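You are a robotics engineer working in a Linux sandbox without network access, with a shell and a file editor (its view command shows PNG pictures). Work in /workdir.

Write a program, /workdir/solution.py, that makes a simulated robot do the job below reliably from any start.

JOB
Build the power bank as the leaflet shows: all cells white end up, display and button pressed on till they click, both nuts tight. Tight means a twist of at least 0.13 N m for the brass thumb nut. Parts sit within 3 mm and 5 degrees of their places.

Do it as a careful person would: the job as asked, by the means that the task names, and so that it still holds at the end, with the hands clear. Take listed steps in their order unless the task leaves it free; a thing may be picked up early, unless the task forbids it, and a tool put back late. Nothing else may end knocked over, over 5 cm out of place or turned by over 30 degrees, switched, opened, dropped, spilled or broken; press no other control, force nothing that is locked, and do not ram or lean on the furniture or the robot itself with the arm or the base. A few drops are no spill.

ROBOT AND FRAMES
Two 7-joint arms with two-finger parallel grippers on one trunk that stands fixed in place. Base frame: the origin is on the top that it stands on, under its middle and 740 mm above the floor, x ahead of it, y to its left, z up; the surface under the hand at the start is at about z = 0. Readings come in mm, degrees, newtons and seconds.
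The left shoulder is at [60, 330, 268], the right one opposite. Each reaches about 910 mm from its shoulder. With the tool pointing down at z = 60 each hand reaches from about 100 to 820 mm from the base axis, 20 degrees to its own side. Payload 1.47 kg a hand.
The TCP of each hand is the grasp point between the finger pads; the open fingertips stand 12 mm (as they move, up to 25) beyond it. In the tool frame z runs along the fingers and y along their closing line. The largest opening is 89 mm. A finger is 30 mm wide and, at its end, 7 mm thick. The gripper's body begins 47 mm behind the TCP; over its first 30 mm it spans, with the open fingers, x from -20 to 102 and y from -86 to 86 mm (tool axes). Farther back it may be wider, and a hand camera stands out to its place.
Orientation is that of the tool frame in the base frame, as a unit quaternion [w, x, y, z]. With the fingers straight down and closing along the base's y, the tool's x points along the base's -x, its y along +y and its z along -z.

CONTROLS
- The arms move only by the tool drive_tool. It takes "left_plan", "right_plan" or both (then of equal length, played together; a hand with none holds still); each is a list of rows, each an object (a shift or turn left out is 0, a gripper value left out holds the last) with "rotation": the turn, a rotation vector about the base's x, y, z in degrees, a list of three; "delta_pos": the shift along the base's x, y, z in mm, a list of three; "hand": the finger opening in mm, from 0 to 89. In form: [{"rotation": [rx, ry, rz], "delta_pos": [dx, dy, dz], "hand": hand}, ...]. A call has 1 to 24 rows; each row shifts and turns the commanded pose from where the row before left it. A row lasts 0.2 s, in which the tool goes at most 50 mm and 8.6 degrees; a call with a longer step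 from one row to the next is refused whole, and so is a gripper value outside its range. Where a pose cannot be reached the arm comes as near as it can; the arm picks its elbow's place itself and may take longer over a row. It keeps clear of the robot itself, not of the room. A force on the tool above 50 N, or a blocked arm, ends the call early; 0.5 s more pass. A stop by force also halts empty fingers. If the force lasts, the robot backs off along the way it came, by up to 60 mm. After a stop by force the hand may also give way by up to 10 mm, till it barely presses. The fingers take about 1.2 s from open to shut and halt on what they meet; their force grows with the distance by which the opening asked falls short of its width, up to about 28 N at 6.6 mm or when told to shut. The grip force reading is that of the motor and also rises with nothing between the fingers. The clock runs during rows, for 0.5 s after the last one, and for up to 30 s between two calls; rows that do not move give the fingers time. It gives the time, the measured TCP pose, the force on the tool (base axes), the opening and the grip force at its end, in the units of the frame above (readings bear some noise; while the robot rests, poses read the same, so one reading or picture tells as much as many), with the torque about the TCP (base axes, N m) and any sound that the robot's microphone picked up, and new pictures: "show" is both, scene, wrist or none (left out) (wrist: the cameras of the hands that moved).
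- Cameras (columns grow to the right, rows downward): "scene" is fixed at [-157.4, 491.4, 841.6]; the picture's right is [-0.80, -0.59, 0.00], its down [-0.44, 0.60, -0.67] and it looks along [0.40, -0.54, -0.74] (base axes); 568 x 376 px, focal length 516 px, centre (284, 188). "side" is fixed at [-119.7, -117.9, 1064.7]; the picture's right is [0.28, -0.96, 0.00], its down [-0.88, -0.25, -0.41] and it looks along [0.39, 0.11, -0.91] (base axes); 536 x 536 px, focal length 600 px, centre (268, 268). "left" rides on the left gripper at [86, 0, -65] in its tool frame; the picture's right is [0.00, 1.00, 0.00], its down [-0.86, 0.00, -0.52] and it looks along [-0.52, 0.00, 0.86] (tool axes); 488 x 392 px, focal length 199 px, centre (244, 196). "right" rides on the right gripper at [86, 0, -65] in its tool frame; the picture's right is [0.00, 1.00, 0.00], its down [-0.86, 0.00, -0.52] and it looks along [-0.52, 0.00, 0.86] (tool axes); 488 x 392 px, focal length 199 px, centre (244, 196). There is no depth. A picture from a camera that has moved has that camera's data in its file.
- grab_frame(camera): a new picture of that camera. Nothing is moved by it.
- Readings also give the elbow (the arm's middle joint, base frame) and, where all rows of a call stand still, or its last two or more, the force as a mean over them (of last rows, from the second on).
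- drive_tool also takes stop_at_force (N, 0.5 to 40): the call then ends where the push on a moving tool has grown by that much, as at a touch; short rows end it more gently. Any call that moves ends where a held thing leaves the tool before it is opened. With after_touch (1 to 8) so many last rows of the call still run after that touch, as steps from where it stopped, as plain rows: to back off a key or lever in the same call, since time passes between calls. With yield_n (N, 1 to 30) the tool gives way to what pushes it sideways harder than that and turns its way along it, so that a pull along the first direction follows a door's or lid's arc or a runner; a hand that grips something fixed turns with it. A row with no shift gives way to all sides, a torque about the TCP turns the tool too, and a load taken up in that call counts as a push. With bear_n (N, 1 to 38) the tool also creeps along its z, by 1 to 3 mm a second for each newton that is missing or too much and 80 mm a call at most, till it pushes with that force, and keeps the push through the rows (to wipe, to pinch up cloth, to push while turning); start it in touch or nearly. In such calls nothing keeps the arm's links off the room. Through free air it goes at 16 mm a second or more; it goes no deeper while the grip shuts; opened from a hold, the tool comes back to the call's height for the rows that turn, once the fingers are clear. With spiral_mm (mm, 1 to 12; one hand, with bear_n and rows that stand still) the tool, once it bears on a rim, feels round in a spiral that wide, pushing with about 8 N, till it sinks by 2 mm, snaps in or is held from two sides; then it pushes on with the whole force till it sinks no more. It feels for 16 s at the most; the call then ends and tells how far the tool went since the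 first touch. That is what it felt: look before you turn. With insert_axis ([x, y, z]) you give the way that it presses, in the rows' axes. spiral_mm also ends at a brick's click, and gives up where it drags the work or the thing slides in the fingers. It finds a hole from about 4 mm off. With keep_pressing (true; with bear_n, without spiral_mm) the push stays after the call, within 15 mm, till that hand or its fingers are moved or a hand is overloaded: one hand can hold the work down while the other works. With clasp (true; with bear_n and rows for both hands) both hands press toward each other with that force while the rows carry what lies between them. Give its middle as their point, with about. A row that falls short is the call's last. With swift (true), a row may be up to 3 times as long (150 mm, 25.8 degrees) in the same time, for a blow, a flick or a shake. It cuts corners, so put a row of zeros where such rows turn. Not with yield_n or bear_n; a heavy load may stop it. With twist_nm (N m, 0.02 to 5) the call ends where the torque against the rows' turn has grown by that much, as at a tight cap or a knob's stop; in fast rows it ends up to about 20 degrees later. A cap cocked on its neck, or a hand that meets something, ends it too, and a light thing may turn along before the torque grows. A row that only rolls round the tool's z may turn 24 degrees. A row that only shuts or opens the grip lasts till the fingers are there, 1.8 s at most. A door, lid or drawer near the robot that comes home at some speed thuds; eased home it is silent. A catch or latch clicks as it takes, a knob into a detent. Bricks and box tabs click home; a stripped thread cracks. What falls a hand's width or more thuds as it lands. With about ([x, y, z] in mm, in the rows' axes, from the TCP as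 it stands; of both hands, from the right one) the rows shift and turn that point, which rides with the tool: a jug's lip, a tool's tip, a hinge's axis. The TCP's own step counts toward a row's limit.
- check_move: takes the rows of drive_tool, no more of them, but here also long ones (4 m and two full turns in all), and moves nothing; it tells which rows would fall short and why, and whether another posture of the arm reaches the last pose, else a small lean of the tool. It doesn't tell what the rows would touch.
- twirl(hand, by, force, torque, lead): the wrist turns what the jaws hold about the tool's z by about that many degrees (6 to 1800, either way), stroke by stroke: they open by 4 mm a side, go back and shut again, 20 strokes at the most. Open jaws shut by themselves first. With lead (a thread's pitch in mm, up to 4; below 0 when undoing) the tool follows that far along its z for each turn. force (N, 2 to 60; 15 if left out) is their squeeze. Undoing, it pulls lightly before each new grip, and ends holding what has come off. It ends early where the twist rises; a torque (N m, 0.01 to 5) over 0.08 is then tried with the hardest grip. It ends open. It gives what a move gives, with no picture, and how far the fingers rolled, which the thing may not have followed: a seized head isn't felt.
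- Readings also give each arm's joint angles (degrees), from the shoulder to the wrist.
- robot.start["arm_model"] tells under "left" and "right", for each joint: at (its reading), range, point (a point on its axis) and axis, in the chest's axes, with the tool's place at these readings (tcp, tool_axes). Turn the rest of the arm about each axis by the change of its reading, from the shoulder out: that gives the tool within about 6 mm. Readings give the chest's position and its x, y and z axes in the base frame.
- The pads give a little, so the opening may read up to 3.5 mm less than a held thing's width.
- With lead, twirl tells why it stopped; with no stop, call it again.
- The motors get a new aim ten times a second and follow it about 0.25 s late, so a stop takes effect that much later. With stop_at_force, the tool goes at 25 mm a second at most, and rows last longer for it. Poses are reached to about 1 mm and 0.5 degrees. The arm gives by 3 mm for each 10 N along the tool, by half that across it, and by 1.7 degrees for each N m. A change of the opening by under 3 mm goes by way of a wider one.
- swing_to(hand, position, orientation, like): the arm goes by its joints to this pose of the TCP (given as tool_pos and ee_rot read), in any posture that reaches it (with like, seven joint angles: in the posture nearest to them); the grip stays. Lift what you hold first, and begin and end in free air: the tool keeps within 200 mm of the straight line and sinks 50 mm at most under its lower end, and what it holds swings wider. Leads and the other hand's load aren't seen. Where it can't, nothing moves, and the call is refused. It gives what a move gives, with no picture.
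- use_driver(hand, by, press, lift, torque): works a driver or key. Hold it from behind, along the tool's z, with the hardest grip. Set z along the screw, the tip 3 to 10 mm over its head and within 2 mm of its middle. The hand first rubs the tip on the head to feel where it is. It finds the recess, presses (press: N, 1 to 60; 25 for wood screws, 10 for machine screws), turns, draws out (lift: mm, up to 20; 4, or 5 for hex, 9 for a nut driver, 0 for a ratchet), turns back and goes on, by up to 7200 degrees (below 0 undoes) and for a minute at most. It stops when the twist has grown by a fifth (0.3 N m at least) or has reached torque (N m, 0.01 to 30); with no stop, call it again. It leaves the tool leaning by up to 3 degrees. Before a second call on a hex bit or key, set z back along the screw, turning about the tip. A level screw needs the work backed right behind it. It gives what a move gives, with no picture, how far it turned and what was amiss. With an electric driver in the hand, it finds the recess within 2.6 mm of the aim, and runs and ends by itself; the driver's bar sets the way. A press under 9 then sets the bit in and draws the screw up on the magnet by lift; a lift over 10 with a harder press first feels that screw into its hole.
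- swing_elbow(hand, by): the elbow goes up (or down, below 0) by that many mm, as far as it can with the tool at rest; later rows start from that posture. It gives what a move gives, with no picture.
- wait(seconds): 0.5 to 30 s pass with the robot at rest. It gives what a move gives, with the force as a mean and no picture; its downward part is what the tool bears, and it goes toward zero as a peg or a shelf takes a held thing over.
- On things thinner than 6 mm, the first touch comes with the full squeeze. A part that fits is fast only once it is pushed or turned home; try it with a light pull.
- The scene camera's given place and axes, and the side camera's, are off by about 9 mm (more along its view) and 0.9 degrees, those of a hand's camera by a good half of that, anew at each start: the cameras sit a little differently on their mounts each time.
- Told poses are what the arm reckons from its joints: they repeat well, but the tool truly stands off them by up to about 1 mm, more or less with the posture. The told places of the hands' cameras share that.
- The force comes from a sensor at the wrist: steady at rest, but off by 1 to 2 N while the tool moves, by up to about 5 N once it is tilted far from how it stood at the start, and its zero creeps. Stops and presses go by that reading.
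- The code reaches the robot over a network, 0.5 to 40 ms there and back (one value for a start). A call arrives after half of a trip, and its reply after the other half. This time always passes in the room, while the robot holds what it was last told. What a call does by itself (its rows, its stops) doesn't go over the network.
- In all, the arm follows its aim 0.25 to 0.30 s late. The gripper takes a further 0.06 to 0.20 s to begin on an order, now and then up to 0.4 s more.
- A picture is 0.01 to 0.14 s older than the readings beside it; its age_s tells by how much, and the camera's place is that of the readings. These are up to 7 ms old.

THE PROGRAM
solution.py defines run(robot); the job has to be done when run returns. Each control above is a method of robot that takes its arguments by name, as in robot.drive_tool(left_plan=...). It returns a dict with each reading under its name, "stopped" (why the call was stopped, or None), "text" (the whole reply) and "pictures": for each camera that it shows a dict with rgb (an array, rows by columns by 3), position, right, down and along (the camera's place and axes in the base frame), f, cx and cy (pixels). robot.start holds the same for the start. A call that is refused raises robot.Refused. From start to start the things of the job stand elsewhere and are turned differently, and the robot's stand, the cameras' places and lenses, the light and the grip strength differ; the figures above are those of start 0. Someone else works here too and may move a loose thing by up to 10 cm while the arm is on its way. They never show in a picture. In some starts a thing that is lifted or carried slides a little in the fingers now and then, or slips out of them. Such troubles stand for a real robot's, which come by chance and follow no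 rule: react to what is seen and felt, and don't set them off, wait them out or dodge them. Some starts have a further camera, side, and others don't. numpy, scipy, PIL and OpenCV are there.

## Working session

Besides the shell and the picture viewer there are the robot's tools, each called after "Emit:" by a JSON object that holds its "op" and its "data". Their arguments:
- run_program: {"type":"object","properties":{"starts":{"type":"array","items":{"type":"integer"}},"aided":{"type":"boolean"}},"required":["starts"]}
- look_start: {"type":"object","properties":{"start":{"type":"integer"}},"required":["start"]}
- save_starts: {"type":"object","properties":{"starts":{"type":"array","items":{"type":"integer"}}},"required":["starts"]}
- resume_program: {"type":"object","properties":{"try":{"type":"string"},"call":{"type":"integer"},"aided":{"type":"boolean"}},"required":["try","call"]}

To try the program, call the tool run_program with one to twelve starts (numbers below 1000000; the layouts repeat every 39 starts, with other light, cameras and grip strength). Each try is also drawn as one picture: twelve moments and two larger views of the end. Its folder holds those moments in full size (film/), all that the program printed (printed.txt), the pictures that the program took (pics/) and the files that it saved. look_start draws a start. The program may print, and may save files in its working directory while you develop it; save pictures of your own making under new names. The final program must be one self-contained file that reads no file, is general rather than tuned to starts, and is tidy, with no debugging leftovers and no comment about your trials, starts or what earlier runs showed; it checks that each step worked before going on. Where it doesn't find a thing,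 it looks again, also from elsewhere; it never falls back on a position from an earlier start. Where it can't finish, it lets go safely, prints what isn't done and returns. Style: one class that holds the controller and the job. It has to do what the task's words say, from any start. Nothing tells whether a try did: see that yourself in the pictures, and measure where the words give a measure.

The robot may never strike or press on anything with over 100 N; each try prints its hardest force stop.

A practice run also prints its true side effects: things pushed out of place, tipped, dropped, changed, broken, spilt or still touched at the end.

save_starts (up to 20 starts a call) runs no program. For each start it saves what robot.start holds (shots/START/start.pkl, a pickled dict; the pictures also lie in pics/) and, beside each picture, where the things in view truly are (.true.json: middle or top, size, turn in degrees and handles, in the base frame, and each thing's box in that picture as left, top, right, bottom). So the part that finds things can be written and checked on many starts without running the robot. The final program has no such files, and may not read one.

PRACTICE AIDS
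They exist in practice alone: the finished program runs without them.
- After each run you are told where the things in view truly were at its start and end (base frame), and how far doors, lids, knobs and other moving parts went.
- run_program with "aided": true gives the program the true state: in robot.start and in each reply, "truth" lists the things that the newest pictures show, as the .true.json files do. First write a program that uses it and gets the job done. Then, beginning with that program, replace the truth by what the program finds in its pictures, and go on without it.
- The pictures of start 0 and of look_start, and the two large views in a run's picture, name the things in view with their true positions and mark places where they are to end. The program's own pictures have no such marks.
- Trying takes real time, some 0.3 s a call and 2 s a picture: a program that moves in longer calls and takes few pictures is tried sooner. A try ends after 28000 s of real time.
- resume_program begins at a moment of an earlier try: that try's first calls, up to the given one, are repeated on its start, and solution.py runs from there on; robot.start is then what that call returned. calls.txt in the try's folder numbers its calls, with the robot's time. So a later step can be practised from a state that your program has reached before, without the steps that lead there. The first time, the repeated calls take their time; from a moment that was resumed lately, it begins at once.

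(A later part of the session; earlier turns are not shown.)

```bash
cd /workdir && cat src/30_edges.py src/35_parts.py
```

```text
# ----------------------------------------------------------------------------------------------
# Fitting a model's edges to pictures
# ----------------------------------------------------------------------------------------------

EDGE = np.dtype([("point", float, 3), ("span", float, 3), ("face", float, 3), ("wall", float, 3),
                 ("flat", bool), ("shade", float)])
EDGE_STEP = 2.5


def edges_of(solid, style="outline", shade=0):
    """Short pieces of a solid's edges: of its "outline", of a "cutout", or of its top as a flat "mark".

    shade is 1 where the inside is lighter than the outside, -1 where it is darker, else 0."""
    (length, width, height), radius = solid.half, solid.radius
    facets = 1 if radius == 0 else 3 if radius < min(length, width) else 6
    angles = np.radians(np.linspace(0, 90, facets + 1) + 90 * np.arange(4)[:, None])
    middles = np.array([(1, 1), (-1, 1), (-1, -1), (1, -1)]) * (length - radius, width - radius)
    corners = (middles[:, None] + radius * np.stack([np.cos(angles), np.sin(angles)], -1)).reshape(-1, 2)
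    corners = np.c_[corners, np.zeros(len(corners))]
    corners = corners[np.linalg.norm(np.roll(corners, -1, 0) - corners, axis=1) > 1e-6]
    sides, up = np.roll(corners, -1, 0) - corners, np.array([0, 0, 1.0])
    walls = np.cross(sides, up) / np.linalg.norm(sides, axis=1)[:, None] * (-1 if style == "cutout" else 1)
    lines = []
    for corner, side, wall, last_wall in zip(corners, sides, walls, np.roll(walls, 1, 0)):
        lines.append((corner + height * up, side, up, wall))
        if style != "mark":
            lines.append((corner - height * up, side, -up, wall))
        if style == "outline":
            lines.append((corner - height * up, 2 * height * up, last_wall, wall))
    pieces = []
    for start, span, face, wall in lines:
        count = int(np.ceil(np.linalg.norm(span) / EDGE_STEP))
        pieces += [(start + span * (k + 0.5) / count, span / count, face, wall, style == "mark", shade)
                   for k in range(count)]
    return placed_edges(solid.pose, np.array(pieces, EDGE))


def placed_edges(pose, edges):
    edges = edges.copy()
    edges["point"] = apply(pose, edges["point"])
    for name in ("span", "face", "wall"):
        edges[name] = edges[name] @ pose[:3, :3].T
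    return edges


def view_of(picture, pose, blinds=()):
    """A picture with its camera's pose, and the solids close to the camera that hide things from it."""
    image = cv2.GaussianBlur((picture["rgb"].astype(np.float32) / 255) ** 2.2, (0, 0), 0.6)
    return SimpleNamespace(image=image, pose=pose, focus=picture["f"], blinds=list(blinds),
                           centre=np.array([picture["cx"], picture["cy"]]) - 0.5)


def project(view, points):
    """The pixels of points, and whether they lie within the picture."""
    seen = (points - view.pose[:3, 3]) @ view.pose[:3, :3]
    pixels = view.centre + view.focus * seen[..., :2] / np.maximum(seen[..., 2:], 1)
    inside = (pixels > 2).all(-1) & (pixels < np.array(view.image.shape[1::-1]) - 3).all(-1)
    return pixels, inside & (seen[..., 2] > 20)


def hidden(eye, points, solids):
    """Which points the solids, taken as boxes, hide from the eye."""
    result = np.zeros(points.shape[:-1], bool)
    for solid in solids:
        start = (eye - solid.pose[:3, 3]) @ solid.pose[:3, :3]
        way = (points - eye) @ solid.pose[:3, :3] + 1e-9
        half = solid.half - np.array([0.2, 0.2, 0]) * solid.radius
        first, second = (-half - start) / way, (half - start) / way
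        enter, leave = np.minimum(first, second).max(-1), np.maximum(first, second).min(-1)
        result |= (enter < leave) & (leave > 0) & (enter < 0.99)
    return result


def sample(image, pixels):
    return cv2.remap(image, pixels.astype(np.float32), None, cv2.INTER_CUBIC, borderMode=cv2.BORDER_REPLICATE)


def look_across(edges, pose, view, reach, blinds=()):
    """Looks across each visible edge piece, reach pixels to either side, at every half pixel.

    Gives how far each piece moves in the picture per mm and degree of the part, its weight, and the
    strength of the picture's edges along that line."""
    local = inverse(pose) @ view.pose
    rays = local[:3, 3] - edges["point"]
    facing, walled = (edges["face"] * rays).sum(1) > 0, (edges["wall"] * rays).sum(1) > 0
    points = apply(pose, edges["point"])
    pixels, inside = project(view, points)
    keep = inside & np.where(edges["flat"], facing, facing != walled)
    keep[keep] = ~hidden(view.pose[:3, 3], points[keep], view.blinds + list(blinds))
    edges, rays, pixels = edges[keep], rays[keep], pixels[keep]
    if not len(edges):
        return np.zeros((0, 6)), np.zeros(0), np.zeros((0, 4 * reach + 1))
    planes = np.cross(rays, edges["span"])
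    planes *= np.sign((planes * (edges["wall"] + edges["face"] * ~edges["flat"][:, None])).sum(1))[:, None]
    normals, depths = planes @ local[:3, :2], -rays @ local[:3, 2]
    sizes = np.linalg.norm(normals, axis=1) + 1e-9
    normals /= sizes[:, None]
    gains = planes * (view.focus / depths / sizes)[:, None]
    motion = np.c_[gains, np.radians(np.cross(edges["point"], gains))]
    weights = np.minimum(1, view.focus * sizes / depths ** 2 / 2)
    line = pixels[:, None] + normals[:, None] * np.arange(-reach - 0.5, reach + 1, 0.5)[:, None]
    aside = 0.6 * weights[:, None, None] * normals[:, None, ::-1] * (1, -1)
    colours = (sample(view.image, line + aside) + sample(view.image, line - aside)) / 2
    change = colours[:, :-2] - colours[:, 2:]
    strength = np.linalg.norm(change, axis=2) * (change.sum(2) * edges["shade"][:, None] >= 0)
    brightness = cv2.dilate(np.linalg.norm(colours, axis=2), np.ones((1, 13)))[:, 1:-1]
    return motion, weights, strength / (brightness + 0.015)


def nearest_edges(strength, tolerance):
    """For each line the offset of its best edge near the middle, and how far that can be trusted."""
    before, here, after = strength[:, :-2], strength[:, 1:-1], strength[:, 2:]
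    peaks = (here >= before) & (here > after)
    offsets = (np.arange(here.shape[1]) - here.shape[1] // 2
               + (before - after) / np.minimum(2 * (before + after - 2 * here), -1e-6)) / 2
    trust = peaks * here ** 2 / (here ** 2 + 0.07 ** 2) / (1 + (offsets / tolerance) ** 2) ** 2
    best = np.arange(len(trust)), trust.argmax(1)
    return np.where(peaks[best], offsets[best], 0), trust[best]


def nudged(pose, offset):
    return pose @ shift(*offset[:3]) @ turn(*offset[3:])


def fit(edges, pose, views, spread, blinds=()):
    """Fits the edges to the views; spread tells how far the pose may be off (mm and degrees, own axes).

    Gives the pose, the share of the edges that the pictures bear out, and how much of them is in view."""
    def measured(offset, reach):
        found = [look_across(edges, nudged(pose, offset), view, reach, blinds) for view in views]
        return [np.concatenate(part) for part in zip(*found)]

    spread, reach = np.array(spread, float), 20
    motion, weights, strength = measured(np.zeros(6), reach)
    if weights.sum() < 4:
        return pose, 0.0, 0.0
    some = np.linspace(0, len(weights) - 1, min(len(weights), 300)).astype(int)
    merit = (strength ** 2 / (strength ** 2 + 0.1 ** 2) * weights[:, None])[some]
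    random, parents = np.random.default_rng(0), np.zeros((1, 6))
    for scale, blur in ((1.0, 2.0), (0.4, 1.5), (0.2, 1.0), (0.1, 0.5)):
        trials = np.repeat(parents, 800 // len(parents), 0) + random.normal(size=(800, 6)) * spread * scale
        trials = np.r_[parents, trials]
        columns = np.clip(np.rint(2 * (trials @ motion[some].T + reach)), 0, 4 * reach).astype(int)
        scores = cv2.GaussianBlur(merit, (9, 1), blur)[np.arange(len(some)), columns].sum(1) / weights[some].sum()
        parents = trials[np.argsort(0.004 * ((trials / spread) ** 2).sum(1) - scores)[:16]]
    offset = parents[0]
    for tolerance in (1.5, 1.2, 1.0, 0.8, 0.8):
        motion, weights, strength = measured(offset, 3)
        misses, trust = nearest_edges(strength, tolerance)
        weighted = motion.T * weights * trust
        offset = offset + np.linalg.solve(weighted @ motion + np.diag(spread ** -2),
                                          weighted @ misses - offset / spread ** 2)
    return nudged(pose, offset), (weights * trust).sum() / max(weights.sum(), 4), weights.sum()


# ----------------------------------------------------------------------------------------------
# The parts. Each one's origin is the middle of its underside, with x along its length.
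# ----------------------------------------------------------------------------------------------

RODS = (-47.5, 47.5)
ROD_TOP = 108.0
BORES = grid((-31.5, -10.5, 10.5, 31.5), (-10.5, 10.5))
UNSEEN, OTHER, BLUE, NAVY, PURPLE, RED, ORANGE, BRASS, GREEN, BROWN, WHITE, DARK = range(12)


def mark(length, width, z, radius=0.0, x=0.0, y=0.0, shade=0):
    return edges_of(prism(length, width, z, z, radius, x, y), "mark", shade)


def spot(diameter, z, x=0.0, y=0.0, shade=-1):
    return mark(diameter, diameter, z, diameter / 2, x, y, shade)


def kind_of(name, colour, count, body, features, extras=(), shade=0, turns=2, leans=False):
    """turns is the number of ways round that look alike (0 if round); leans: it may lie aslant on a stand."""
    length, width, height = 2 * body.half
    return SimpleNamespace(name=name, colour=colour, count=count, length=length, width=width, height=height,
                           radius=body.radius, solids=[body, *extras], turns=turns, leans=leans,
                           edges=np.concatenate([edges_of(body, shade=shade), *features]))


def strips_and_holes(z):
    return [mark(76, 8, z + 0.25, y=y) for y in (-10.5, 10.5)] + [spot(4.9, z, x) for x in RODS]


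BASE = kind_of("base", DARK, 1, prism(114, 52, 0, 12, 4),
               [mark(108.5, 46.5, 12, 2, shade=-1)] + [edges_of(cylinder(3.9, 14, ROD_TOP, x)) for x in RODS],
               [cylinder(4, 0, ROD_TOP, x) for x in RODS], shade=-1)
PLATE = kind_of("contact plate", GREEN, 1, prism(107, 45, 0, 5.1, 2.5), strips_and_holes(5.1), leans=True)
HOLDER = kind_of("cell holder", DARK, 1, prism(107, 45, 0, 24, 2.5),
                 [spot(19, 24, x, y) for x, y in BORES] + [spot(4.8, 24, x) for x in RODS], shade=-1)
CELL = kind_of("cell", PURPLE, 8, cylinder(18.2, 0, 64.7), [spot(14, 65, shade=1)], turns=0)
CAP = kind_of("cell cap", ORANGE, 1, prism(107, 45, 0, 14, 2.5), strips_and_holes(14))
SPACER = kind_of("spacer", WHITE, 2, cylinder(12, 0, 10), [spot(12, 10, shade=1), spot(5, 10)], turns=0)
BOARD = kind_of("control board", NAVY, 1, prism(106, 43, 0, 2, 3),
                [spot(5, 2, x, shade=0) for x in RODS] + [mark(14, 6.5, 14, 0, -28, y, 1) for y in (-9, 9)]
                + [mark(14, 5, 8.4, x=6, shade=1), mark(20, 16, 4.8, x=6), mark(7, 7, 4.3, x=30, shade=1),
                   mark(9, 9, 5.2, 0, 27, 14)],
                [prism(14, 24.5, 2, 14, x=-28), prism(4, 9, 2, 14, x=-14), prism(20, 16, 2, 8.4, x=6),
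                 prism(7, 7, 2, 9, x=30), prism(9, 9, 2, 5.2, 0, 27, 14)], turns=1, leans=True)
BUTTON = kind_of("button", RED, 1, cylinder(11.2, 0, 11.2), [spot(11, 11.2, shade=0)], turns=0)
DISPLAY = kind_of("display", WHITE, 1, prism(26.3, 20.2, 0, 9.7, 0.5),
                  [mark(26.4, 20.4, 9.7, shade=1), mark(22.5, 16.5, 9.7, shade=-1)])
CASE = kind_of("case", WHITE, 1, prism(114, 52, 0, 80, 4),
               [mark(114, 52, 80, 4, shade=1), mark(108.5, 46.4, 80, 2, shade=-1)])
LID = kind_of("lid", DARK, 1, prism(114, 52, 0, 5, 4),
              [spot(4.8, 5, x) for x in RODS] + [mark(15, 7.6, 5, 2, -28, y) for y in (-9, 9)]
              + [mark(28, 22, 5, 2, 6), spot(13.9, 5, 30, shade=0), mark(5, 10.6, 5, 2.4, -14, shade=-1)],
              turns=1, leans=True)
NUT = kind_of("thumb nut", BRASS, 2, cylinder(18, 0, 9.9), [spot(18, 9.8, shade=0), spot(5, 9.5)], turns=0)
RACK = kind_of("rack", BROWN, 1, prism(190, 90, 0, 16, 2), [mark(190, 90, 16, 2)])
TRAY = kind_of("tray", BRASS, 1, prism(110, 90, 0, 20, 10), [])
PARTS = (BASE, PLATE, HOLDER, CELL, CAP, SPACER, BOARD, BUTTON, DISPLAY, CASE, LID, NUT)


def load_balls(kind, in_hand):
    """Balls that cover a held thing, in the tool frame."""
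    balls = []
    for solid in placed(in_hand, kind.solids):
        inner = np.maximum(solid.half - 4, 0)
        balls += list(apply(solid.pose, grid(*(np.linspace(-h, h, 1 + int(np.ceil(h / 14))) for h in inner))))
    return np.c_[balls, np.full(len(balls), 5.5)]
```

```bash
cd /workdir && cat src/40_finding.py
```

```text
# ----------------------------------------------------------------------------------------------
# Finding things by their colours
# ----------------------------------------------------------------------------------------------

MAP_STEP = 2.0
# Colour, range of hue (degrees round grey in log red/green and log blue/green), least saturation.
HUES = ((BROWN, -80, -35, 0.3), (NAVY, 100, 130, 0.35), (PURPLE, 42, 88, 0.55), (RED, -22, 15, 0.9),
        (ORANGE, -61, -28, 1.1), (BRASS, -105, -61, 1.0), (GREEN, -170, -122, 0.55))


def colours_of(view):
    """Names the colour of each pixel. The blue table serves as the reference for cast and brightness."""
    logs = np.log(cv2.GaussianBlur(view.image, (0, 0), 0.5) + 0.002)
    chroma, brightness = logs[..., [0, 2]] - logs[..., [1]], logs.mean(2)
    blue, some = np.array([-0.75, 0.57]), chroma[::4, ::4].reshape(-1, 2)
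    for tolerance in (0.5, 0.25, 0.2):
        near = np.linalg.norm(some - blue, axis=1) < tolerance
        blue = np.median(some[near], 0) if near.sum() > 100 else blue
    table = np.linalg.norm(chroma - blue, axis=2) < 0.27
    share = cv2.blur(table.astype(np.float32), (41, 41))
    usual = np.median(brightness[table]) if table.any() else brightness.mean()
    brightness -= (cv2.blur(brightness * table, (41, 41)) + 0.02 * usual) / (share + 0.02)
    tint = chroma - blue - (0.73, -0.6)
    hue, saturation = np.degrees(np.arctan2(tint[..., 1], tint[..., 0])), np.linalg.norm(tint, axis=2)
    colours = np.full(hue.shape, OTHER, np.uint8)
    colours[(saturation < 0.38) & (brightness < 0.55)] = DARK
    colours[table] = BLUE
    for colour, low, high, least in HUES:
        colours[(hue > low) & (hue < high) & (saturation > least) & ~table] = colour
    colours[(saturation < 0.45) & (brightness > 0.65)] = WHITE
    rows, columns = np.mgrid[1:hue.shape[0]:3, 1:hue.shape[1]:3]
    rays = np.stack([columns - view.centre[0], rows - view.centre[1], np.full(rows.shape, view.focus)], -1)
    rays = rays @ view.pose[:3, :3].T
    ends = view.pose[:3, 3] + rays * (view.pose[2, 3] / np.maximum(-rays[..., 2:], 20))
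    covered = cv2.dilate(hidden(view.pose[:3, 3], ends, view.blinds).astype(np.uint8), np.ones((2, 2)))
    colours[cv2.resize(covered, hue.shape[::-1], interpolation=cv2.INTER_NEAREST) > 0] = UNSEEN
    return colours


def sharpness(camera, points):
    """How well a camera sees level patches at the points; 1 from straight above at 300 mm."""
    rays = camera[:3, 3] - points
    span = np.linalg.norm(rays, axis=-1)
    return (300 / span) ** 2 * np.maximum(rays[..., 2] / span, 0) ** 3


def map_points(area, z=0.0):
    """The points of a map of the area (least x, least y, greatest x, greatest y), by x and y."""
    x, y = np.meshgrid(np.arange(area[0], area[2], MAP_STEP), np.arange(area[1], area[3], MAP_STEP), indexing="ij")
    return np.stack([x, y, np.full(x.shape, z)], -1).astype(np.float32)


def colour_map(view, points):
    pixels, inside = project(view, points)
    return cv2.remap(view.colours, pixels.astype(np.float32), None, cv2.INTER_NEAREST) * inside


def colour_shares(views, points, *groups):
    """For each group of colours, how far the views agree that the points have one of them."""
    total, shares = 1e-4, [0.0] * len(groups)
    for view in views:
        colours = colour_map(view, points)
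        weight = (colours != UNSEEN) * np.minimum(sharpness(view.pose, points), 2) ** 2
        total = total + weight
        shares = [share + weight * np.isin(colours, group) for share, group in zip(shares, groups)]
    return [(share / total).astype(np.float32) for share in shares]


def colour_matches(kind, views, area, most):
    """Level poses at which the kind's top has its colour and stands out from what is round it."""
    points = map_points(area, kind.height + 5 * kind.leans)
    own, ground = colour_shares(views, points, [WHITE if kind is CELL else kind.colour], [BLUE, BROWN, PURPLE])
    reach = int(np.hypot(kind.length, kind.width) / 2 / MAP_STEP) + 6
    patch = map_points((-reach * MAP_STEP,) * 2 + ((reach + 0.5) * MAP_STEP,) * 2)
    beyond = np.linalg.norm(patch, axis=2) - kind.length / 2
    around = (beyond > 2) & (beyond < 12)
    if kind is CELL:
        ground, around = 2 * colour_shares(views, points - (0, 0, 20), [PURPLE])[0], beyond < 3
    best, best_yaw = np.zeros(own.shape), np.zeros(own.shape)
    for yaw in np.arange(0, 180, 4 if kind.length > 50 else 10) if kind.turns else [0]:
        depth = depth_outside(placed(turn(z=yaw), [prism(kind.length, kind.width, -99, 99, kind.radius)])[0], patch)
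        inner, outer = (depth < (-2 if kind is CELL else 0)) & (depth > -9), (depth > 1.5) & (depth < 8)
        if kind in (CASE, DISPLAY):
            inner, outer = (depth < 0) & (depth > -2.7), outer | (depth < -4) & (depth > -10)
        score = cv2.filter2D(own, -1, inner / inner.sum() - 0.8 * outer / outer.sum(), borderType=cv2.BORDER_CONSTANT)
        best_yaw[score > best] = yaw
        best = np.maximum(best, score)
    best *= np.minimum(1, 2.5 * cv2.filter2D(ground, -1, around / around.sum()))
    matches = []
    while len(matches) < most and best.max() > 0.15:
        peak = np.unravel_index(best.argmax(), best.shape)
        matches.append((shift(*points[peak][:2]) @ turn(z=best_yaw[peak]), best[peak]))
        best[np.linalg.norm(points - points[peak], axis=2) < max(14, kind.width)] = 0
    return matches


def best_views(views, point, count):
    """The views that show the point best."""
    seeing = [view for view in views if colour_map(view, point[None, None])[0, 0] != UNSEEN]
    return sorted(seeing, key=lambda view: -sharpness(view.pose, point))[:count]


def fit_lying(kind, pose, views, off=3.0, blinds=()):
    """Fits a thing that lies on the table, or on a stand, within about off mm of the pose."""
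    if kind.leans:
        return fit(kind.edges, pose, views, (off, off, off, 2 * off, off, off), blinds)
    pose, support, amount = fit(kind.edges, pose, views, (off, off, 0.4, 0.01, 0.01, off if kind.turns else 0.01), blinds)
    return level(pose), support, amount


def find(kind, views, area, most=None):
    """The things of a kind that the views show in the area, the most certain first."""
    found = []
    for pose, match in colour_matches(kind, views, area, most or kind.count + (5 if kind.colour == DARK else 3)):
        near = best_views(views, pose[:3, 3] + (0, 0, kind.height), 3)
        if not near:
            continue
        starts = [pose @ turn(z=yaw) for yaw in ((0, 180) if kind.turns == 1 else (0,))]
        if kind.leans:
            starts = [p @ shift(z=z) @ turn(x=roll) for p in starts for z, roll in ((1, 0), (8, 0), (6, 12), (6, -12))]
        pose = max((fit_lying(kind, start, near) for start in starts), key=lambda result: result[1])[0]
        pose, support, _ = fit_lying(kind, pose, near, 1.5)
        found.append(SimpleNamespace(kind=kind, pose=pose, support=support, match=match))
    return sorted(found, key=lambda thing: -thing.support * np.sqrt(thing.match))


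def is_sure(thing):
    return thing.support * np.sqrt(thing.match) > {LID.name: 0.49, TRAY.name: 0.2}.get(thing.kind.name, 0.37)


def room_from(views):
    """The walls where the blue table is seen to end, and the leaflets that lean against the back one."""
    points = map_points((-100, -1100, 900, 500))
    blue, paper = colour_shares(views, points, [BLUE], [WHITE, DARK])
    table = points[cv2.erode((blue > 0.4).astype(np.uint8), np.ones((9, 9)), borderValue=0) > 0]
    right, back = table[:, 1].min() - 8, table[:, 0].max() + 8
    room = [prism(4000, 200, 0, 2000, y=right - 100), prism(200, 4000, 0, 2000, x=back + 100)]
    front = np.roll(paper, -2, 0) * np.roll(blue, 2, 0) * (points[..., 0] > 400) * (points[..., 0] < back - 100)
    line = map_points((-30, -212, 31, 213))
    yaws = np.arange(-7, 7.1, 0.5)
    bands = [np.abs(line[..., 0] + line[..., 1] * np.radians(yaw)) < 3 for yaw in yaws]
    scores = np.array([cv2.filter2D(front, -1, band / band.sum(), borderType=cv2.BORDER_CONSTANT) for band in bands])
    if scores.max() < 0.3:
        return room + leaflet(shift(back - 230, right), 3000)
    scores[..., np.argmax(scores.max((0, 1)) > 0.6 * scores.max()) + 120:] = 0
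    yaw, row, column = np.unravel_index(scores.argmax(), scores.shape)
    middle = shift(*points[row, column]) @ turn(z=yaws[yaw])
    return room + leaflet(middle @ shift(-3, -220), 440) + leaflet(shift(middle[0, 3] - 20, middle[1, 3] + 220), 1000)


def leaflet(corner, width):
    return placed(corner @ turn(y=30.5), [prism(200, width, 0, 310, x=100, y=width / 2)])


# ----------------------------------------------------------------------------------------------
# Where the cameras sit on the hands
# ----------------------------------------------------------------------------------------------

def finger_edges():
    """The outline of the open fingers as their own camera sees it, in the tool frame."""
    lines = (((-14.4, 44.4, -23), (0, 0, 28), (0, -1, 0)), ((-11, 44.4, 10.2), (22, 0, 0), (0, -1, 0)),
             ((15.4, 46.9, 9.9), (0, 4, 0), (0, 0, 1)), ((16, 51.45, -3), (0, 0, 12), (0, 1, 0)))
    return np.array([((start + np.multiply(span, share)) * side, np.multiply(span, side) / 8, (1, 0, -1),
                      np.multiply(outward, side), True, -1)
                     for start, span, outward in lines for side in ((1, 1, 1), (1, -1, 1))
                     for share in np.linspace(0, 1, 8)], EDGE)


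FINGER_EDGES = finger_edges()


def mount_by_fingers(picture):
    """The camera's pose in the tool frame, from where the open fingers show in its picture."""
    view = view_of(picture, NOMINAL_MOUNT)
    starts = [NOMINAL_MOUNT @ shift(*offset) @ inverse(NOMINAL_MOUNT)
              for offset in grid((-7, 0, 7), (-7, 0, 7), (-18, -9, 0, 9, 18))]
    tool = max((fit(FINGER_EDGES, start, [view], (3, 3, 3, 0.1, 0.1, 0.1)) for start in starts),
               key=lambda result: result[1])[0]
    return inverse(fit(FINGER_EDGES, tool, [view], (1, 1, 1, 0.3, 0.3, 0.3))[0]) @ NOMINAL_MOUNT


def carried_over(pose):
    """Turns a small shift and turn in a pose's own axes into one in the axes that it is given in."""
    result = np.kron(np.eye(2), pose[:3, :3])
    result[:3, 3:] = np.radians(np.cross(np.eye(3), pose[:3, 3]) @ pose[:3, :3])
    return result


def adjust_mounts(mounts, views, things):
    """Refines both cameras' mounts together with the poses of things that stand level on the table."""
    spread = np.r_[np.tile((2, 2, 2, 0.3, 0.3, 0.3), 2), np.tile((3, 3, 0.05, 0.01, 0.01, 3), len(things))]
    for tolerance in (4, 3, 2, 1.5, 1, 1, 1):
        normal, pull = np.diag(spread ** -2.0), np.zeros(len(spread))
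        for view in views:
            view.pose = view.tool @ mounts[view.hand]
            bare = SimpleNamespace(**{**vars(view), "blinds": []})
            sights = [(k, thing.kind.edges, thing.pose, view) for k, thing in enumerate(things)]
            for k, edges, pose, seen_in in sights + [(None, FINGER_EDGES, view.tool, bare)]:
                motion, weights, strength = look_across(edges, pose, seen_in, 6)
                misses, trust = nearest_edges(strength, tolerance)
                rows, first = np.zeros((len(motion), len(spread))), 6 * HANDS.index(view.hand)
                rows[:, first:first + 6] = -motion @ carried_over(inverse(pose) @ view.pose)
                if k is not None:
                    rows[:, 12 + 6 * k:18 + 6 * k] = motion
                normal += rows.T * weights * trust @ rows
                pull += rows.T * weights * trust @ misses
        changes = np.linalg.solve(normal, pull).reshape(-1, 6)
        mounts.update({hand: nudged(mounts[hand], change) for hand, change in zip(HANDS, changes)})
        for thing, change in zip(things, changes[2:]):
            thing.pose = level(nudged(thing.pose, change), 0)
    for view in views:
        view.pose = view.tool @ mounts[view.hand]
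```

```bash
cd /workdir && cat src/50_motion.py src/60_seeing.py dev.py exp_survey.py build.sh
```

```text
# ----------------------------------------------------------------------------------------------
# The controller and the job
# ----------------------------------------------------------------------------------------------

CLEAR_HEIGHT = 125.0  # Above this the hand passes over everything that stands on the table.
TABLE = prism(4000, 4000, -100, 0)
CLUTTER = prism(4000, 4000, -100, CLEAR_HEIGHT - 10)


class PowerBankBuilder:
    """Steps that go wrong raise RuntimeError; the step is then taken up again from what is seen."""

    def __init__(self, robot):
        self.robot = robot
        self.readings = dict(robot.start)
        chest = np.array(robot.start["chest position"])
        self.arms = {hand: arm_from(robot.start["arm_model"][hand], chest) for hand in HANDS}
        self.aims = {hand: self.tool(hand) for hand in HANDS}
        self.openings = {hand: self.width(hand) for hand in HANDS}
        self.loads = {hand: None for hand in HANDS}
        self.mounts = {hand: mount_by_fingers(robot.start["pictures"][hand]) for hand in HANDS}
        self.random = np.random.default_rng(0)
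        self.room = []
        self.things = []
        self.overview = []
        self.built = []

    # ------------------------------------------------------------------ readings and plain moves

    def call(self, control, **arguments):
        reply = getattr(self.robot, control)(**arguments)
        self.readings.update({key: value for key, value in reply.items() if key.startswith(HANDS)})
        return reply

    def tool(self, hand):
        w, x, y, z = self.readings[hand + "_ee_rot"]
        pose = shift(*self.readings[hand + "_tool_pos"])
        pose[:3, :3] = Rotation.from_quat([x, y, z, w]).as_matrix()
        return pose

    def joints(self, hand):
        return np.array(self.readings[hand + "_joint angles"], float)

    def width(self, hand):
        return self.readings[hand + "_gripper_width"]

    def force(self, hand):
        return np.array(self.readings[hand + "_ft_force"])

    def drive(self, hand, poses, opening=None, **options):
        """Takes the commanded pose through the given ones; returns why it stopped early, if it did."""
        if opening is not None:
            self.openings[hand] = opening
        for first in range(0, len(poses), 24):
            line, rows = [self.aims[hand]] + poses[first:first + 24], []
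            for start, end in zip(line, line[1:]):
                delta, rotation = step_between(start, end)
                rows.append({"delta_pos": delta.tolist(), "rotation": rotation.tolist()})
            if opening is not None:
                rows[0]["hand"] = float(opening)
            stopped = self.call("drive_tool", **{hand + "_plan": rows}, **options)["stopped"]
            self.aims[hand] = line[-1]
            if stopped:
                self.aims[hand] = self.tool(hand)
                if "row's line" in stopped:
                    dense = [p for a, b in zip(line, line[1:]) for p in [a] + poses_between(a, b, 0.1, 1)]
                    self.aims[hand] = min(dense, key=lambda pose: distance(pose, self.tool(hand)))
                return stopped
        return None

    def move(self, hand, target, opening=None, mm=45.0):
        """A straight move through free air."""
        stopped = self.drive(hand, poses_between(self.aims[hand], target, mm, 8), opening)
        if stopped:
            raise RuntimeError(stopped)
        if distance(self.tool(hand), target) > 4:
            raise RuntimeError("the hand fell short of its aim")

    def settle(self, hand, target, tolerance=0.2):
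        """Moves to the target and corrects the aim for what the joints' play leaves over."""
        self.move(hand, stepped(self.aims[hand], *step_between(self.tool(hand), target)))
        for _ in range(4):
            delta, rotation = step_between(self.tool(hand), target)
            if np.linalg.norm(delta * (1, 1, 0.4)) < tolerance and np.linalg.norm(rotation) < 1.2 * tolerance:
                break
            self.move(hand, stepped(self.aims[hand], 0.8 * delta, 0.8 * rotation))

    def feel(self, hand, delta, force, mm):
        """Shifts the hand in rows of so many mm until the push on it has grown by the force; tells if it did."""
        target = shift(*delta) @ self.aims[hand]
        stopped = self.drive(hand, poses_between(self.aims[hand], target, mm, 8), stop_at_force=force)
        if stopped and "as much as was asked" not in stopped:
            raise RuntimeError(stopped)
        return bool(stopped)

    def set_opening(self, hand, opening):
        self.drive(hand, [self.aims[hand]], opening)

    def swing(self, hand, posture, target=None):
        target = arm_state(self.arms[hand], posture)[0][0] if target is None else target
        x, y, z, w = Rotation.from_matrix(target[:3, :3]).as_quat().tolist()
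        stopped = self.call("swing_to", hand=hand, position=target[:3, 3].tolist(), orientation=[w, x, y, z],
                            like=posture.tolist())["stopped"]
        self.aims[hand] = self.tool(hand) if stopped else target
        if stopped:
            raise RuntimeError(stopped)

    # ------------------------------------------------------------------ keeping clear

    def hand_balls(self, hand):
        """The gripper as it is now, with what it holds."""
        balls, load = gripper_balls(self.width(hand)), self.loads[hand]
        return balls if load is None else np.concatenate([balls, load_balls(load.kind, load.in_hand)])

    def fixtures(self, hand):
        """Everything fixed that this hand has to avoid, but for its own arm's foot."""
        other = self.arms[HANDS[hand == "left"]]
        return self.room + CAMERA_POST + placed(shift(*other.foot), ARM_FOOT + [cylinder(104, 215, 600)])

    def arm_gaps(self, hand, postures, balls):
        """For each posture the gap of the arm to the room, and of the arm and hand to the arm itself."""
        arm = self.arms[hand]
        tools, centres = arm_state(arm, postures)
        gap = gap_to(self.fixtures(hand) + [CLUTTER], centres, ARM_RADII)
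        bulk = balls[balls[:, 3] > 5]
        outer = np.concatenate([centres[:, ARM_LINKS > 5], apply(tools, bulk[:, :3])], 1)
        radii = np.r_[ARM_RADII[ARM_LINKS > 5] - 4, bulk[:, 3]]
        own = np.minimum(gap_between(outer, radii, centres[:, ARM_LINKS < 4], ARM_RADII[ARM_LINKS < 4]),
                         gap_to(placed(shift(*arm.foot), ARM_FOOT), outer, radii))
        forearm = (ARM_LINKS == 4) | (ARM_LINKS == 5) & (ARM_BALLS[:, 3] < 800)
        own = np.minimum(own, gap_between(outer[:, -len(bulk):], bulk[:, 3], centres[:, forearm], ARM_RADII[forearm]))
        wrist = (ARM_LINKS == 5) & (ARM_BALLS[:, 3] > 780)
        own = np.minimum(own, gap_between(centres[:, wrist], ARM_RADII[wrist] - 4,
                                          centres[:, ARM_LINKS < 3], ARM_RADII[ARM_LINKS < 3]))
        return np.minimum(gap, own)

    def travel_gaps(self, hand, postures, balls):
        """For each posture the smallest gap of arm and hand on a way above the things on the table."""
        other = HANDS[hand == "left"]
        tools, centres = arm_state(self.arms[hand], postures)
        hand_centres = apply(tools, balls[:, :3])
        solids = self.fixtures(hand) + [CLUTTER] + placed(shift(*self.arms[hand].foot), ARM_FOOT)
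        gap = np.minimum(self.arm_gaps(hand, postures, balls), gap_to(solids, hand_centres, balls[:, 3]))
        other_tool, other_centres = arm_state(self.arms[other], self.joints(other))
        other_centres = np.concatenate([other_centres[0], apply(other_tool[0], [(0, 0, -40), (20, 0, -100)])])
        other_radii = np.r_[ARM_RADII, 95, 100]
        coarse = (balls[:, 3] > 5) | (np.arange(len(balls)) % 4 == 0)
        return np.minimum(gap, gap_between(np.concatenate([centres, hand_centres[:, coarse]], 1),
                                           np.r_[ARM_RADII, balls[coarse, 3]], other_centres, other_radii))

    def route(self, hand, goal):
        """Postures that lead to the goal by clear, straight joint moves, or None."""
        arm, start, balls = self.arms[hand], self.joints(hand), self.hand_balls(hand)
        ends = np.array([start, goal])
        end_gaps = self.travel_gaps(hand, ends, balls)
        if end_gaps[1] < 0:
            return None

        def clear(a, b):
            line = joint_line(a, b)
            away = np.abs(line[:, None] - ends)[..., :6].max(-1)
            needed = np.minimum(12.0, (np.minimum(end_gaps, 12) - 2 + 0.25 * np.maximum(away - 6, 0)).min(1))
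            places = arm_state(arm, line)[0][:, :3, 3]
            chord = np.linspace(places[0], places[-1], len(places))
            return (np.linalg.norm(places - chord, axis=1).max() < 170
                    and places[:, 2].min() > min(places[0, 2], places[-1, 2]) - 40
                    and (self.travel_gaps(hand, line, balls) >= needed).all())

        if clear(start, goal):
            return [goal]
        trees = [[[start]], [[goal]]]
        for attempt in range(400):
            sample = start + (goal - start) * self.random.uniform(size=7)
            sample += self.random.normal(size=7) * (12 + attempt / 6) * np.array([1, 1, 1, 1, 0.5, 1, 0])
            sample[[1, 3]] -= self.random.uniform(0, 20), self.random.uniform(0, 30)
            sample = np.clip(sample, arm.limits[:, 0] + 8, arm.limits[:, 1] - 8)
            if self.travel_gaps(hand, sample, balls)[0] < 12:
                continue
            joined = []
            for tree in trees:
                nearest = sorted(tree, key=lambda path: np.abs(path[-1] - sample).sum() + 100 * len(path))[:2]
                path = next((path for path in nearest if clear(path[-1], sample)), None)
                if path:
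                    tree.append(path + [sample])
                    joined.append(path)
            if len(joined) == 2:
                way, short = joined[0] + [sample] + joined[1][::-1], [0]
                while short[-1] < len(way) - 1:
                    short.append(next(k for k in range(len(way) - 1, short[-1], -1)
                                      if k == short[-1] + 1 or clear(way[short[-1]], way[k])))
                return [way[k] for k in short[1:]]
        return None

    def park(self, hand, shoulder=90.0):
        """Stands the arm upright, out of the other one's way, with its shoulder turned as given."""
        posture = np.array([shoulder, 0, 30 - shoulder, 20, 0, 40, self.joints(hand)[6].clip(-150, 150)])
        if np.abs(posture - self.joints(hand)).max() > 8:
            self.follow_route(hand, posture)

    def follow_route(self, hand, posture, target=None):
        for _ in range(3):
            way = self.route(hand, posture)
            if way is None:
                break
            try:
                for via in way[:-1]:
                    self.swing(hand, via)
                return self.swing(hand, posture, target)
            except self.robot.Refused:
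                if len(way) == 1:
                    break
        raise RuntimeError("no clear way for the %s arm" % hand)

    def travel(self, hand, posture, target, opening=None):
        """Brings the hand to a pose above the things on the table, in the given posture."""
        self.park(HANDS[hand == "left"])
        if opening is not None and abs(opening - self.width(hand)) > 1.5:
            self.set_opening(hand, opening)
        self.follow_route(hand, posture, target)

    def best_posture(self, hand, poses, balls, near=None):
        """The cost and the posture of the arm at the first pose from which it best follows them all."""
        arm = self.arms[hand]
        near = self.joints(hand) if near is None else near
        postures = current = postures_for(arm, poses[0], near)
        if not len(postures):
            return np.inf, None
        gap, room = self.arm_gaps(hand, current, balls), joint_room(arm, current)
        for pose in [p for a, b in zip(poses, poses[1:]) for p in poses_between(a, b, 45, 15)]:
            current, reached = solve_joints(arm, pose, current, 3)
            gap = np.minimum(gap, np.where(reached, self.arm_gaps(hand, current, balls), -1))
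            room = np.minimum(room, joint_room(arm, current))
        stretch = np.maximum(0, 55 - np.minimum(postures[:, 3], current[:, 3]))
        cost = (np.abs(postures - near).max(1) / 60 + np.abs(postures[:, [2, 4]]).sum(1) / 90
                + np.maximum(0, 25 - gap) / 5 + np.maximum(0, 20 - room) / 4 + stretch / 8)
        cost[(gap < 2) | (room < 3)] = np.inf
        return cost.min(), postures[cost.argmin()]

    # ------------------------------------------------------------------ seeing

    def view(self, hand, picture):
        axes = np.array([picture["right"], picture["down"], picture["along"]]).T
        tool = self.tool(hand)
        tool[:3, :3] = Rotation.from_matrix(axes @ NOMINAL_MOUNT[:3, :3].T).as_matrix()
        view = view_of(picture, tool @ self.mounts[hand], placed(tool, gripper_blinds(self.width(hand))) + self.posts())
        view.hand, view.tool, view.colours = hand, tool, colours_of(view)
        return view

    def look(self, hand):
        return self.view(hand, self.call("grab_frame", camera=hand)["pictures"][hand])

    def posts(self):
        return CAMERA_POST + [solid for arm in self.arms.values() for solid in placed(shift(*arm.foot), ARM_FOOT)]

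    def table_area(self):
        return -60, self.room[0].pose[1, 3] + 100, self.room[1].pose[0, 3] - 100, 440

    def look_round(self, thoroughness):
        """Takes pictures from above till each patch of the table is seen that well; gives them."""
        area = self.table_area()
        patches = grid(np.arange(area[0] + 30, 640, 25), np.arange(area[1] + 30, area[3] - 40, 25), [10])
        patches = patches[gap_to(self.room + self.posts(), patches[:, None] + (0, 0, 50), np.zeros(1)) > 20]
        balls, blank = gripper_balls(89), SimpleNamespace(**vars(self.overview[0]))

        def worth(camera):
            blank.pose = camera
            pixels, inside = project(blank, patches)
            inside &= (pixels[:, 1] < 225) & ~hidden(camera[:3, 3], patches, self.posts() + self.room[2:])
            return inside * np.minimum(sharpness(camera, patches), 0.6)

        stations = [shift(x, y, 225) @ turn(z=yaw) @ DOWN for x, y, yaw in self.random.uniform(
            (80, area[1] + 90, 0), (560, area[3] - 60, 360), (400, 3))]
        stations = [tool for tool in stations
                    if gap_to(self.room + self.posts(), apply(tool, balls[:, :3]), balls[:, 3]) > 20]
        worths = np.array([worth(tool @ NOMINAL_MOUNT) for tool in stations])
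        needed, views = np.full(len(patches), thoroughness), []
        for hand in HANDS:
            own = (patches[:, 1] > 60) if hand == "left" else np.ones(len(patches), bool)
            untried = np.ones(len(stations), bool)
            for _ in range(4 if hand == "left" else 10):
                gains = np.minimum(worths, needed * own).sum(1) * untried
                for k in np.argsort(-gains)[:40]:
                    untried[k] = False
                    cost, posture = self.best_posture(hand, [stations[k]], balls)
                    if cost < 6:
                        break
                if gains[k] < 5 or cost >= 6:
                    break
                try:
                    self.travel(hand, posture, stations[k], 89)
                except RuntimeError:
                    continue
                views.append(self.look(hand))
                needed = np.maximum(0, needed - worths[k])
        return views

    def take_stock(self, views, kinds):
        """Adds to the known things those of the kinds that are still missing and that the views show."""
        found = [thing for kind in kinds if self.missing(kind)
                 for thing in find(kind, views, self.table_area()) if is_sure(thing)]
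        for thing in sorted(found, key=lambda thing: -thing.support):
            if self.missing(thing.kind) and not any(
                    distance(level(thing.pose, 0), level(other.pose, 0)) < (thing.kind.width + other.kind.width) / 2 - 3
                    for other in self.things if other.kind is not RACK or thing.kind is not CELL
                    if thing.kind is not RACK or other.kind is not CELL):
                self.things.append(thing)

    def missing(self, kind):
        held = [load for load in self.loads.values() if load]
        return kind.count - sum(thing.kind is kind for thing in self.things + self.built + held)

    def survey(self):
        """Finds the room and all parts, and with them where exactly the cameras sit on the hands."""
        self.overview = [self.view(hand, self.robot.start["pictures"][hand]) for hand in HANDS]
        self.room = room_from(self.overview)
        for attempt in range(3):
            self.overview += self.look_round(0.55)
            self.take_stock(self.overview, PARTS + (RACK, TRAY))
            adjust_mounts(self.mounts, self.overview,
                          [thing for thing in self.things if not thing.kind.leans and thing.kind in PARTS])
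            self.room = room_from(self.overview)
            if not any(self.missing(kind) for kind in PARTS):
                break
        for thing in self.things:
            near = best_views(self.overview, thing.pose[:3, 3] + (0, 0, thing.kind.height), 4)
            thing.pose = fit_lying(thing.kind, thing.pose, near, 1.5)[0]

# ---- development only
import pickle as _pickle, time as _time, os as _os, glob as _glob
np.set_printoptions(suppress=True,precision=2,linewidth=170)
def _logged(cls):
    plain=cls.call
    def call(self,control,**a):
        if not hasattr(self,'log'): self.log=[]; self.ncall=0; self.tag=''
        self.ncall+=1
        try: r=plain(self,control,**a)
        except self.robot.Refused as e:
            print('  REFUSED',self.ncall,control,e); raise
        if r.get('stopped') and 'by as much as was asked' not in r['stopped']: print('  STOP',self.ncall,r['stopped'])
        extra={k:v for k,v in r.items() if not k.startswith(HANDS) and k not in('text','stopped','pictures','truth','time','taken','chest position','chest axes','head pan, tilt')}
        if extra: print('  extra',self.ncall,extra)
        if 'time' in r: self.readings['time']=r['time']
        for c,p in r.get('pictures',{}).items():
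            self.log.append(dict(n=self.ncall,tag=self.tag,cam=c,mount=self.mounts.get(c),pic={k:v for k,v in p.items() if k!='rgb'},readings={k:v for k,v in self.readings.items() if k not in('pictures','text','truth','arm_model')}))
        self.last=r
        return r
    cls.call=call
_logged(PowerBankBuilder)
def _save(b): _pickle.dump(getattr(b,'log',[]),open('log.pkl','wb'))
_KINDS={k.name:k for k in PARTS+(RACK,TRAY)}
class _P(_pickle.Pickler):
    def persistent_id(self,o):
        if isinstance(o,SimpleNamespace) and hasattr(o,'edges') and _KINDS.get(getattr(o,'name',0)) is o: return o.name
class _U(_pickle.Unpickler):
    def persistent_load(self,n): return _KINDS[n]
def _checkpoint(b,name=''):
    st={k:v for k,v in vars(b).items() if k not in('robot','log','last','overview','readings')}
    st['readings']={k:v for k,v in b.readings.items() if k not in('pictures','text','truth')}
    st['overview']=[SimpleNamespace(**{**vars(v),'image':v.image.astype(np.float16)}) for v in b.overview] if name=='survey' else None
    _P(open('state_%04d.pkl'%b.ncall,'wb')).dump(st); print('== checkpoint',name,'call',b.ncall,'t',b.readings.get('time'))
def _restore(robot,path,first=None):
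    b=PowerBankBuilder.__new__(PowerBankBuilder); vars(b).update(_U(open(path,'rb')).load()); b.robot=robot; b.log=[]
    if b.overview is None: b.overview=_U(open(first,'rb')).load()['overview'] if first else []
    for v in b.overview: v.image=v.image.astype(np.float32)
    return b
def _p(T): return '(%.1f %.1f %.1f y%.1f t%.1f)'%(*T[:3,3],yaw_of(T),tilt_of(T))
def _d(A,B):
    d,r=step_between(np.eye(4),inverse(A)@B); return '[%.2f %.2f %.2f|%.2f %.2f %.2f]'%(*d,*r)
def run(robot):
    b=PowerBankBuilder(robot); m0=dict(b.mounts)
    try:
        t=_time.process_time(); b.survey(); _checkpoint(b,'survey')
        print('cpu',_time.process_time()-t,'views',[v.hand[0] for v in b.overview],[_d(m0[h],b.mounts[h]) for h in HANDS])
        print('missing',{k.name:b.missing(k) for k in _KINDS.values() if b.missing(k)})
        print(' '.join('%s %.2f/%.2f'%(t.kind.name.split()[-1],t.support,t.match) for t in b.things))
        print(_os.getcwd(),_os.path.exists('/workdir/calib0.pkl'))
    finally: _save(b)
#!/bin/bash
cd /workdir; cat src/*.py > core.py
if [ -n "$1" ]; then cat core.py dev.py "$@" > solution.py; else cp core.py solution.py; fi
python3 -m py_compile solution.py && wc -l solution.py; date
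```

```bash
cd /workdir && ls runs runs/007_start1 runs/007_start1/* | head -120; cat runs/007_start1/printed.txt; cat vd.py data.py tools.py m1.py; head -c 1500 runs/007_start1/calls.txt
```

```text
runs/007_start1/calls.txt
runs/007_start1/film.png
runs/007_start1/log.pkl
runs/007_start1/printed.txt
runs/007_start1/solution.py
runs/007_start1/state_0067.pkl

runs:
003_start0
004_start0
005_start0
006_start1
006_start2
006_start5
006_start9
007_start1
007_start18
007_start5

runs/007_start1:
calls.txt
film
film.png
log.pkl
pics
printed.txt
solution.py
state_0067.pkl

runs/007_start1/film:
00_0s.png
01_6s.png
02_20s.png
03_30s.png
04_46s.png
05_51s.png
06_92s.png
07_99s.png
08_113s.png
09_120s.png
10_135s.png
11_140s.png

runs/007_start1/pics:
000_left.json
000_left.png
000_right.json
000_right.png
000_scene.json
000_scene.png
000_side.json
000_side.png
005_left.json
005_left.png
009_left.json
009_left.png
013_left.json
013_left.png
019_right.json
019_right.png
023_right.json
023_right.png
026_right.json
026_right.png
030_right.json
030_right.png
036_right.json
036_right.png
042_right.json
042_right.png
049_left.json
049_left.png
052_left.json
052_left.png
056_left.json
056_left.png
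065_right.json
065_right.png
068_right.json
068_right.png
072_right.json
072_right.png
075_right.json
075_right.png
079_right.json
079_right.png
082_right.json
082_right.png
== checkpoint survey call 67 t 140.2
cpu 51.601469105 views ['l', 'r', 'l', 'l', 'l', 'r', 'r', 'r', 'r', 'r', 'r', 'l', 'l', 'l', 'r', 'r', 'r', 'r', 'r', 'r'] ['[1.33 0.05 -0.49|-0.44 -0.64 0.10]', '[0.61 -0.89 0.08|-0.48 -0.19 0.17]']
missing {'rack': 1}
plate 0.62/0.73 lid 0.59/0.84 display 0.56/0.43 nut 0.55/0.74 board 0.52/0.77 cell 0.50/1.00 tray 0.50/0.61 holder 0.47/0.85 spacer 0.46/0.69 button 0.44/0.82 cell 0.43/0.90 cell 0.41/0.90 cell 0.40/0.92 case 0.77/0.72 spacer 0.76/0.82 nut 0.74/0.85 cap 0.65/0.75 base 0.64/0.81 cell 0.51/0.98 cell 0.50/0.97 cell 0.43/1.00 cell 0.43/0.97
/workdir/runs/007_start1 True
# development helpers for vision
import sys,json
from data import *
from tools import montage,crop
exec(open('core.py').read())
np.set_printoptions(suppress=True,precision=2,linewidth=170)
def tool_of(r,h):
    w,x,y,z=r[h+'_ee_rot']; T=shift(*r[h+'_tool_pos']); T[:3,:3]=Rotation.from_quat([x,y,z,w]).as_matrix(); return T
def pic_pose(p):
    T=shift(*p['position']); T[:3,:3]=Rotation.from_matrix(np.array([p['right'],p['down'],p['along']]).T).as_matrix(); return T
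def truth(s): return json.load(open(f'shots/{s%39}/pics/000_scene.true.json'))['things']
def draw(img,view,edges,pose,s=1,col=(0,255,0),blinds=()):
    local=inverse(pose)@view.pose; rays=local[:3,3]-edges['point']
    fa,wa=(edges['face']*rays).sum(1)>0,(edges['wall']*rays).sum(1)>0
    pts=apply(pose,edges['point']); px,ins=project(view,pts)
    k=ins&np.where(edges['flat'],fa,fa!=wa)&~hidden(view.pose[:3,3],pts,view.blinds+list(blinds))
    for u,v in px[k]: cv2.circle(img,(int(((u+.5)*s-.5)*16),int(((v+.5)*s-.5)*16)),int(10*max(1,s/3)),col,-1,cv2.LINE_AA,4)
    return px[k]
def big(view,s,g=1.0):
    im=np.clip(view.image[...,::-1],0,1); im=(255*im**(g/2.2)).astype(np.uint8)
    return cv2.resize(im,None,fx=s,fy=s,interpolation=cv2.INTER_CUBIC)
import pickle,glob,os,cv2,numpy as np
def load_run(d):
    if not d.startswith('runs'): d=glob.glob('runs/'+d+'*')[0]
    log=pickle.load(open(d+'/log.pkl','rb'))
    files=sorted((f for f in glob.glob(d+'/pics/*.png') if not os.path.basename(f).startswith('000')),key=lambda f:(int(os.path.basename(f).split('_')[0]),f))
    files=files[len(files)-len(log):] if len(files)>=len(log) else files
    for e,f in zip(log,files):
        e['file']=f; e['k']=int(os.path.basename(f).split('_')[0])
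        assert f.endswith(e['cam']+'.png'),(f,e['n'])
    return log[:len(files)]
def rgb(e): return cv2.imread(e['file'])[...,::-1].copy()
import cv2, numpy as np, glob, json, pickle, sys
def montage(ims, cols, out, scale=1.0, labels=None):
    ims=[cv2.imread(i) if isinstance(i,str) else i for i in ims]
    ims=[cv2.resize(i,None,fx=scale,fy=scale,interpolation=cv2.INTER_CUBIC if scale>1 else cv2.INTER_AREA) if scale!=1 else i.copy() for i in ims]
    h=max(i.shape[0] for i in ims); w=max(i.shape[1] for i in ims)
    rows=(len(ims)+cols-1)//cols
    M=np.zeros((rows*h,cols*w,3),np.uint8)
    for k,i in enumerate(ims):
        if labels: cv2.putText(i,str(labels[k]),(4,16),0,0.55,(0,255,255),2)
        M[k//cols*h:k//cols*h+i.shape[0],k%cols*w:k%cols*w+i.shape[1]]=i
    cv2.imwrite(out,M)
def crop(f,box,s):
    i=cv2.imread(f) if isinstance(f,str) else f
    return cv2.resize(i[box[1]:box[3],box[0]:box[2]],None,fx=s,fy=s,interpolation=cv2.INTER_CUBIC)
import sys
from tools import *
from data import *
log=load_run(sys.argv[1])
a,b=int(sys.argv[2]),int(sys.argv[3])
montage([e['file'] for e in log[a:b]],int(sys.argv[4]) if len(sys.argv)>4 else 4,'v/a.png',labels=[f"{i+a}/{e['k']} {e['tag']}" for i,e in enumerate(log[a:b])])
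1 4.7 s swing_to
2 6.2 s swing_to
3 8.9 s swing_to
4 8.9 s grab_frame
5 10.1 s swing_to
6 12.8 s swing_to
7 12.8 s grab_frame
8 14.0 s swing_to
9 20.0 s swing_to
10 20.0 s grab_frame
11 22.6 s swing_to
12 24.3 s swing_to
13 30.2 s swing_to
14 32.1 s swing_to
15 32.1 s grab_frame
16 33.2 s swing_to
17 39.1 s swing_to
18 39.1 s grab_frame
19 40.2 s swing_to
20 42.2 s swing_to
21 42.2 s grab_frame
22 43.4 s swing_to
23 45.6 s swing_to
24 45.6 s grab_frame
25 46.8 s swing_to
26 48.9 s swing_to
27 51.2 s swing_to
28 53.2 s swing_to
29 53.2 s grab_frame
30 54.3 s swing_to
31 56.1 s swing_to
32 58.6 s swing_to
33 60.9 s swing_to
34 60.9 s grab_frame
35 91.9 s swing_to
36 94.1 s swing_to
37 96.4 s swing_to
38 99.2 s swing_to
39 99.2 s grab_frame
40 101.0 s swing_to
41 104.4 s swing_to
42 104.4 s grab_frame
43 106.1 s swing_to
44 107.7 s swing_to
45 107.7 s grab_frame
46 109.3 s swing_to
47 111.0 s swing_to
48 113.1 s swing_to
49 115.3 s swing_to
50 117.8 s swing_to
51 120.5 s swing_to
52 120.5 s grab_frame
53 121.4 s swing_to
54 126.1 s swing_to
55 126.1 s grab_frame
56 127.1 s swing_to
57 128.5 s swing_to
58 128.5 s grab_frame
59 129.4 s swing_to
60 132.1 s swing_to
61 132.1 s grab_frame
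62 132.9 s swing_to
63 134.8 s swing_to
64 134.9 s grab_frame
65 135.8 s swing_to
66 140.2 s swing_to
67 140.2 s grab_frame
```

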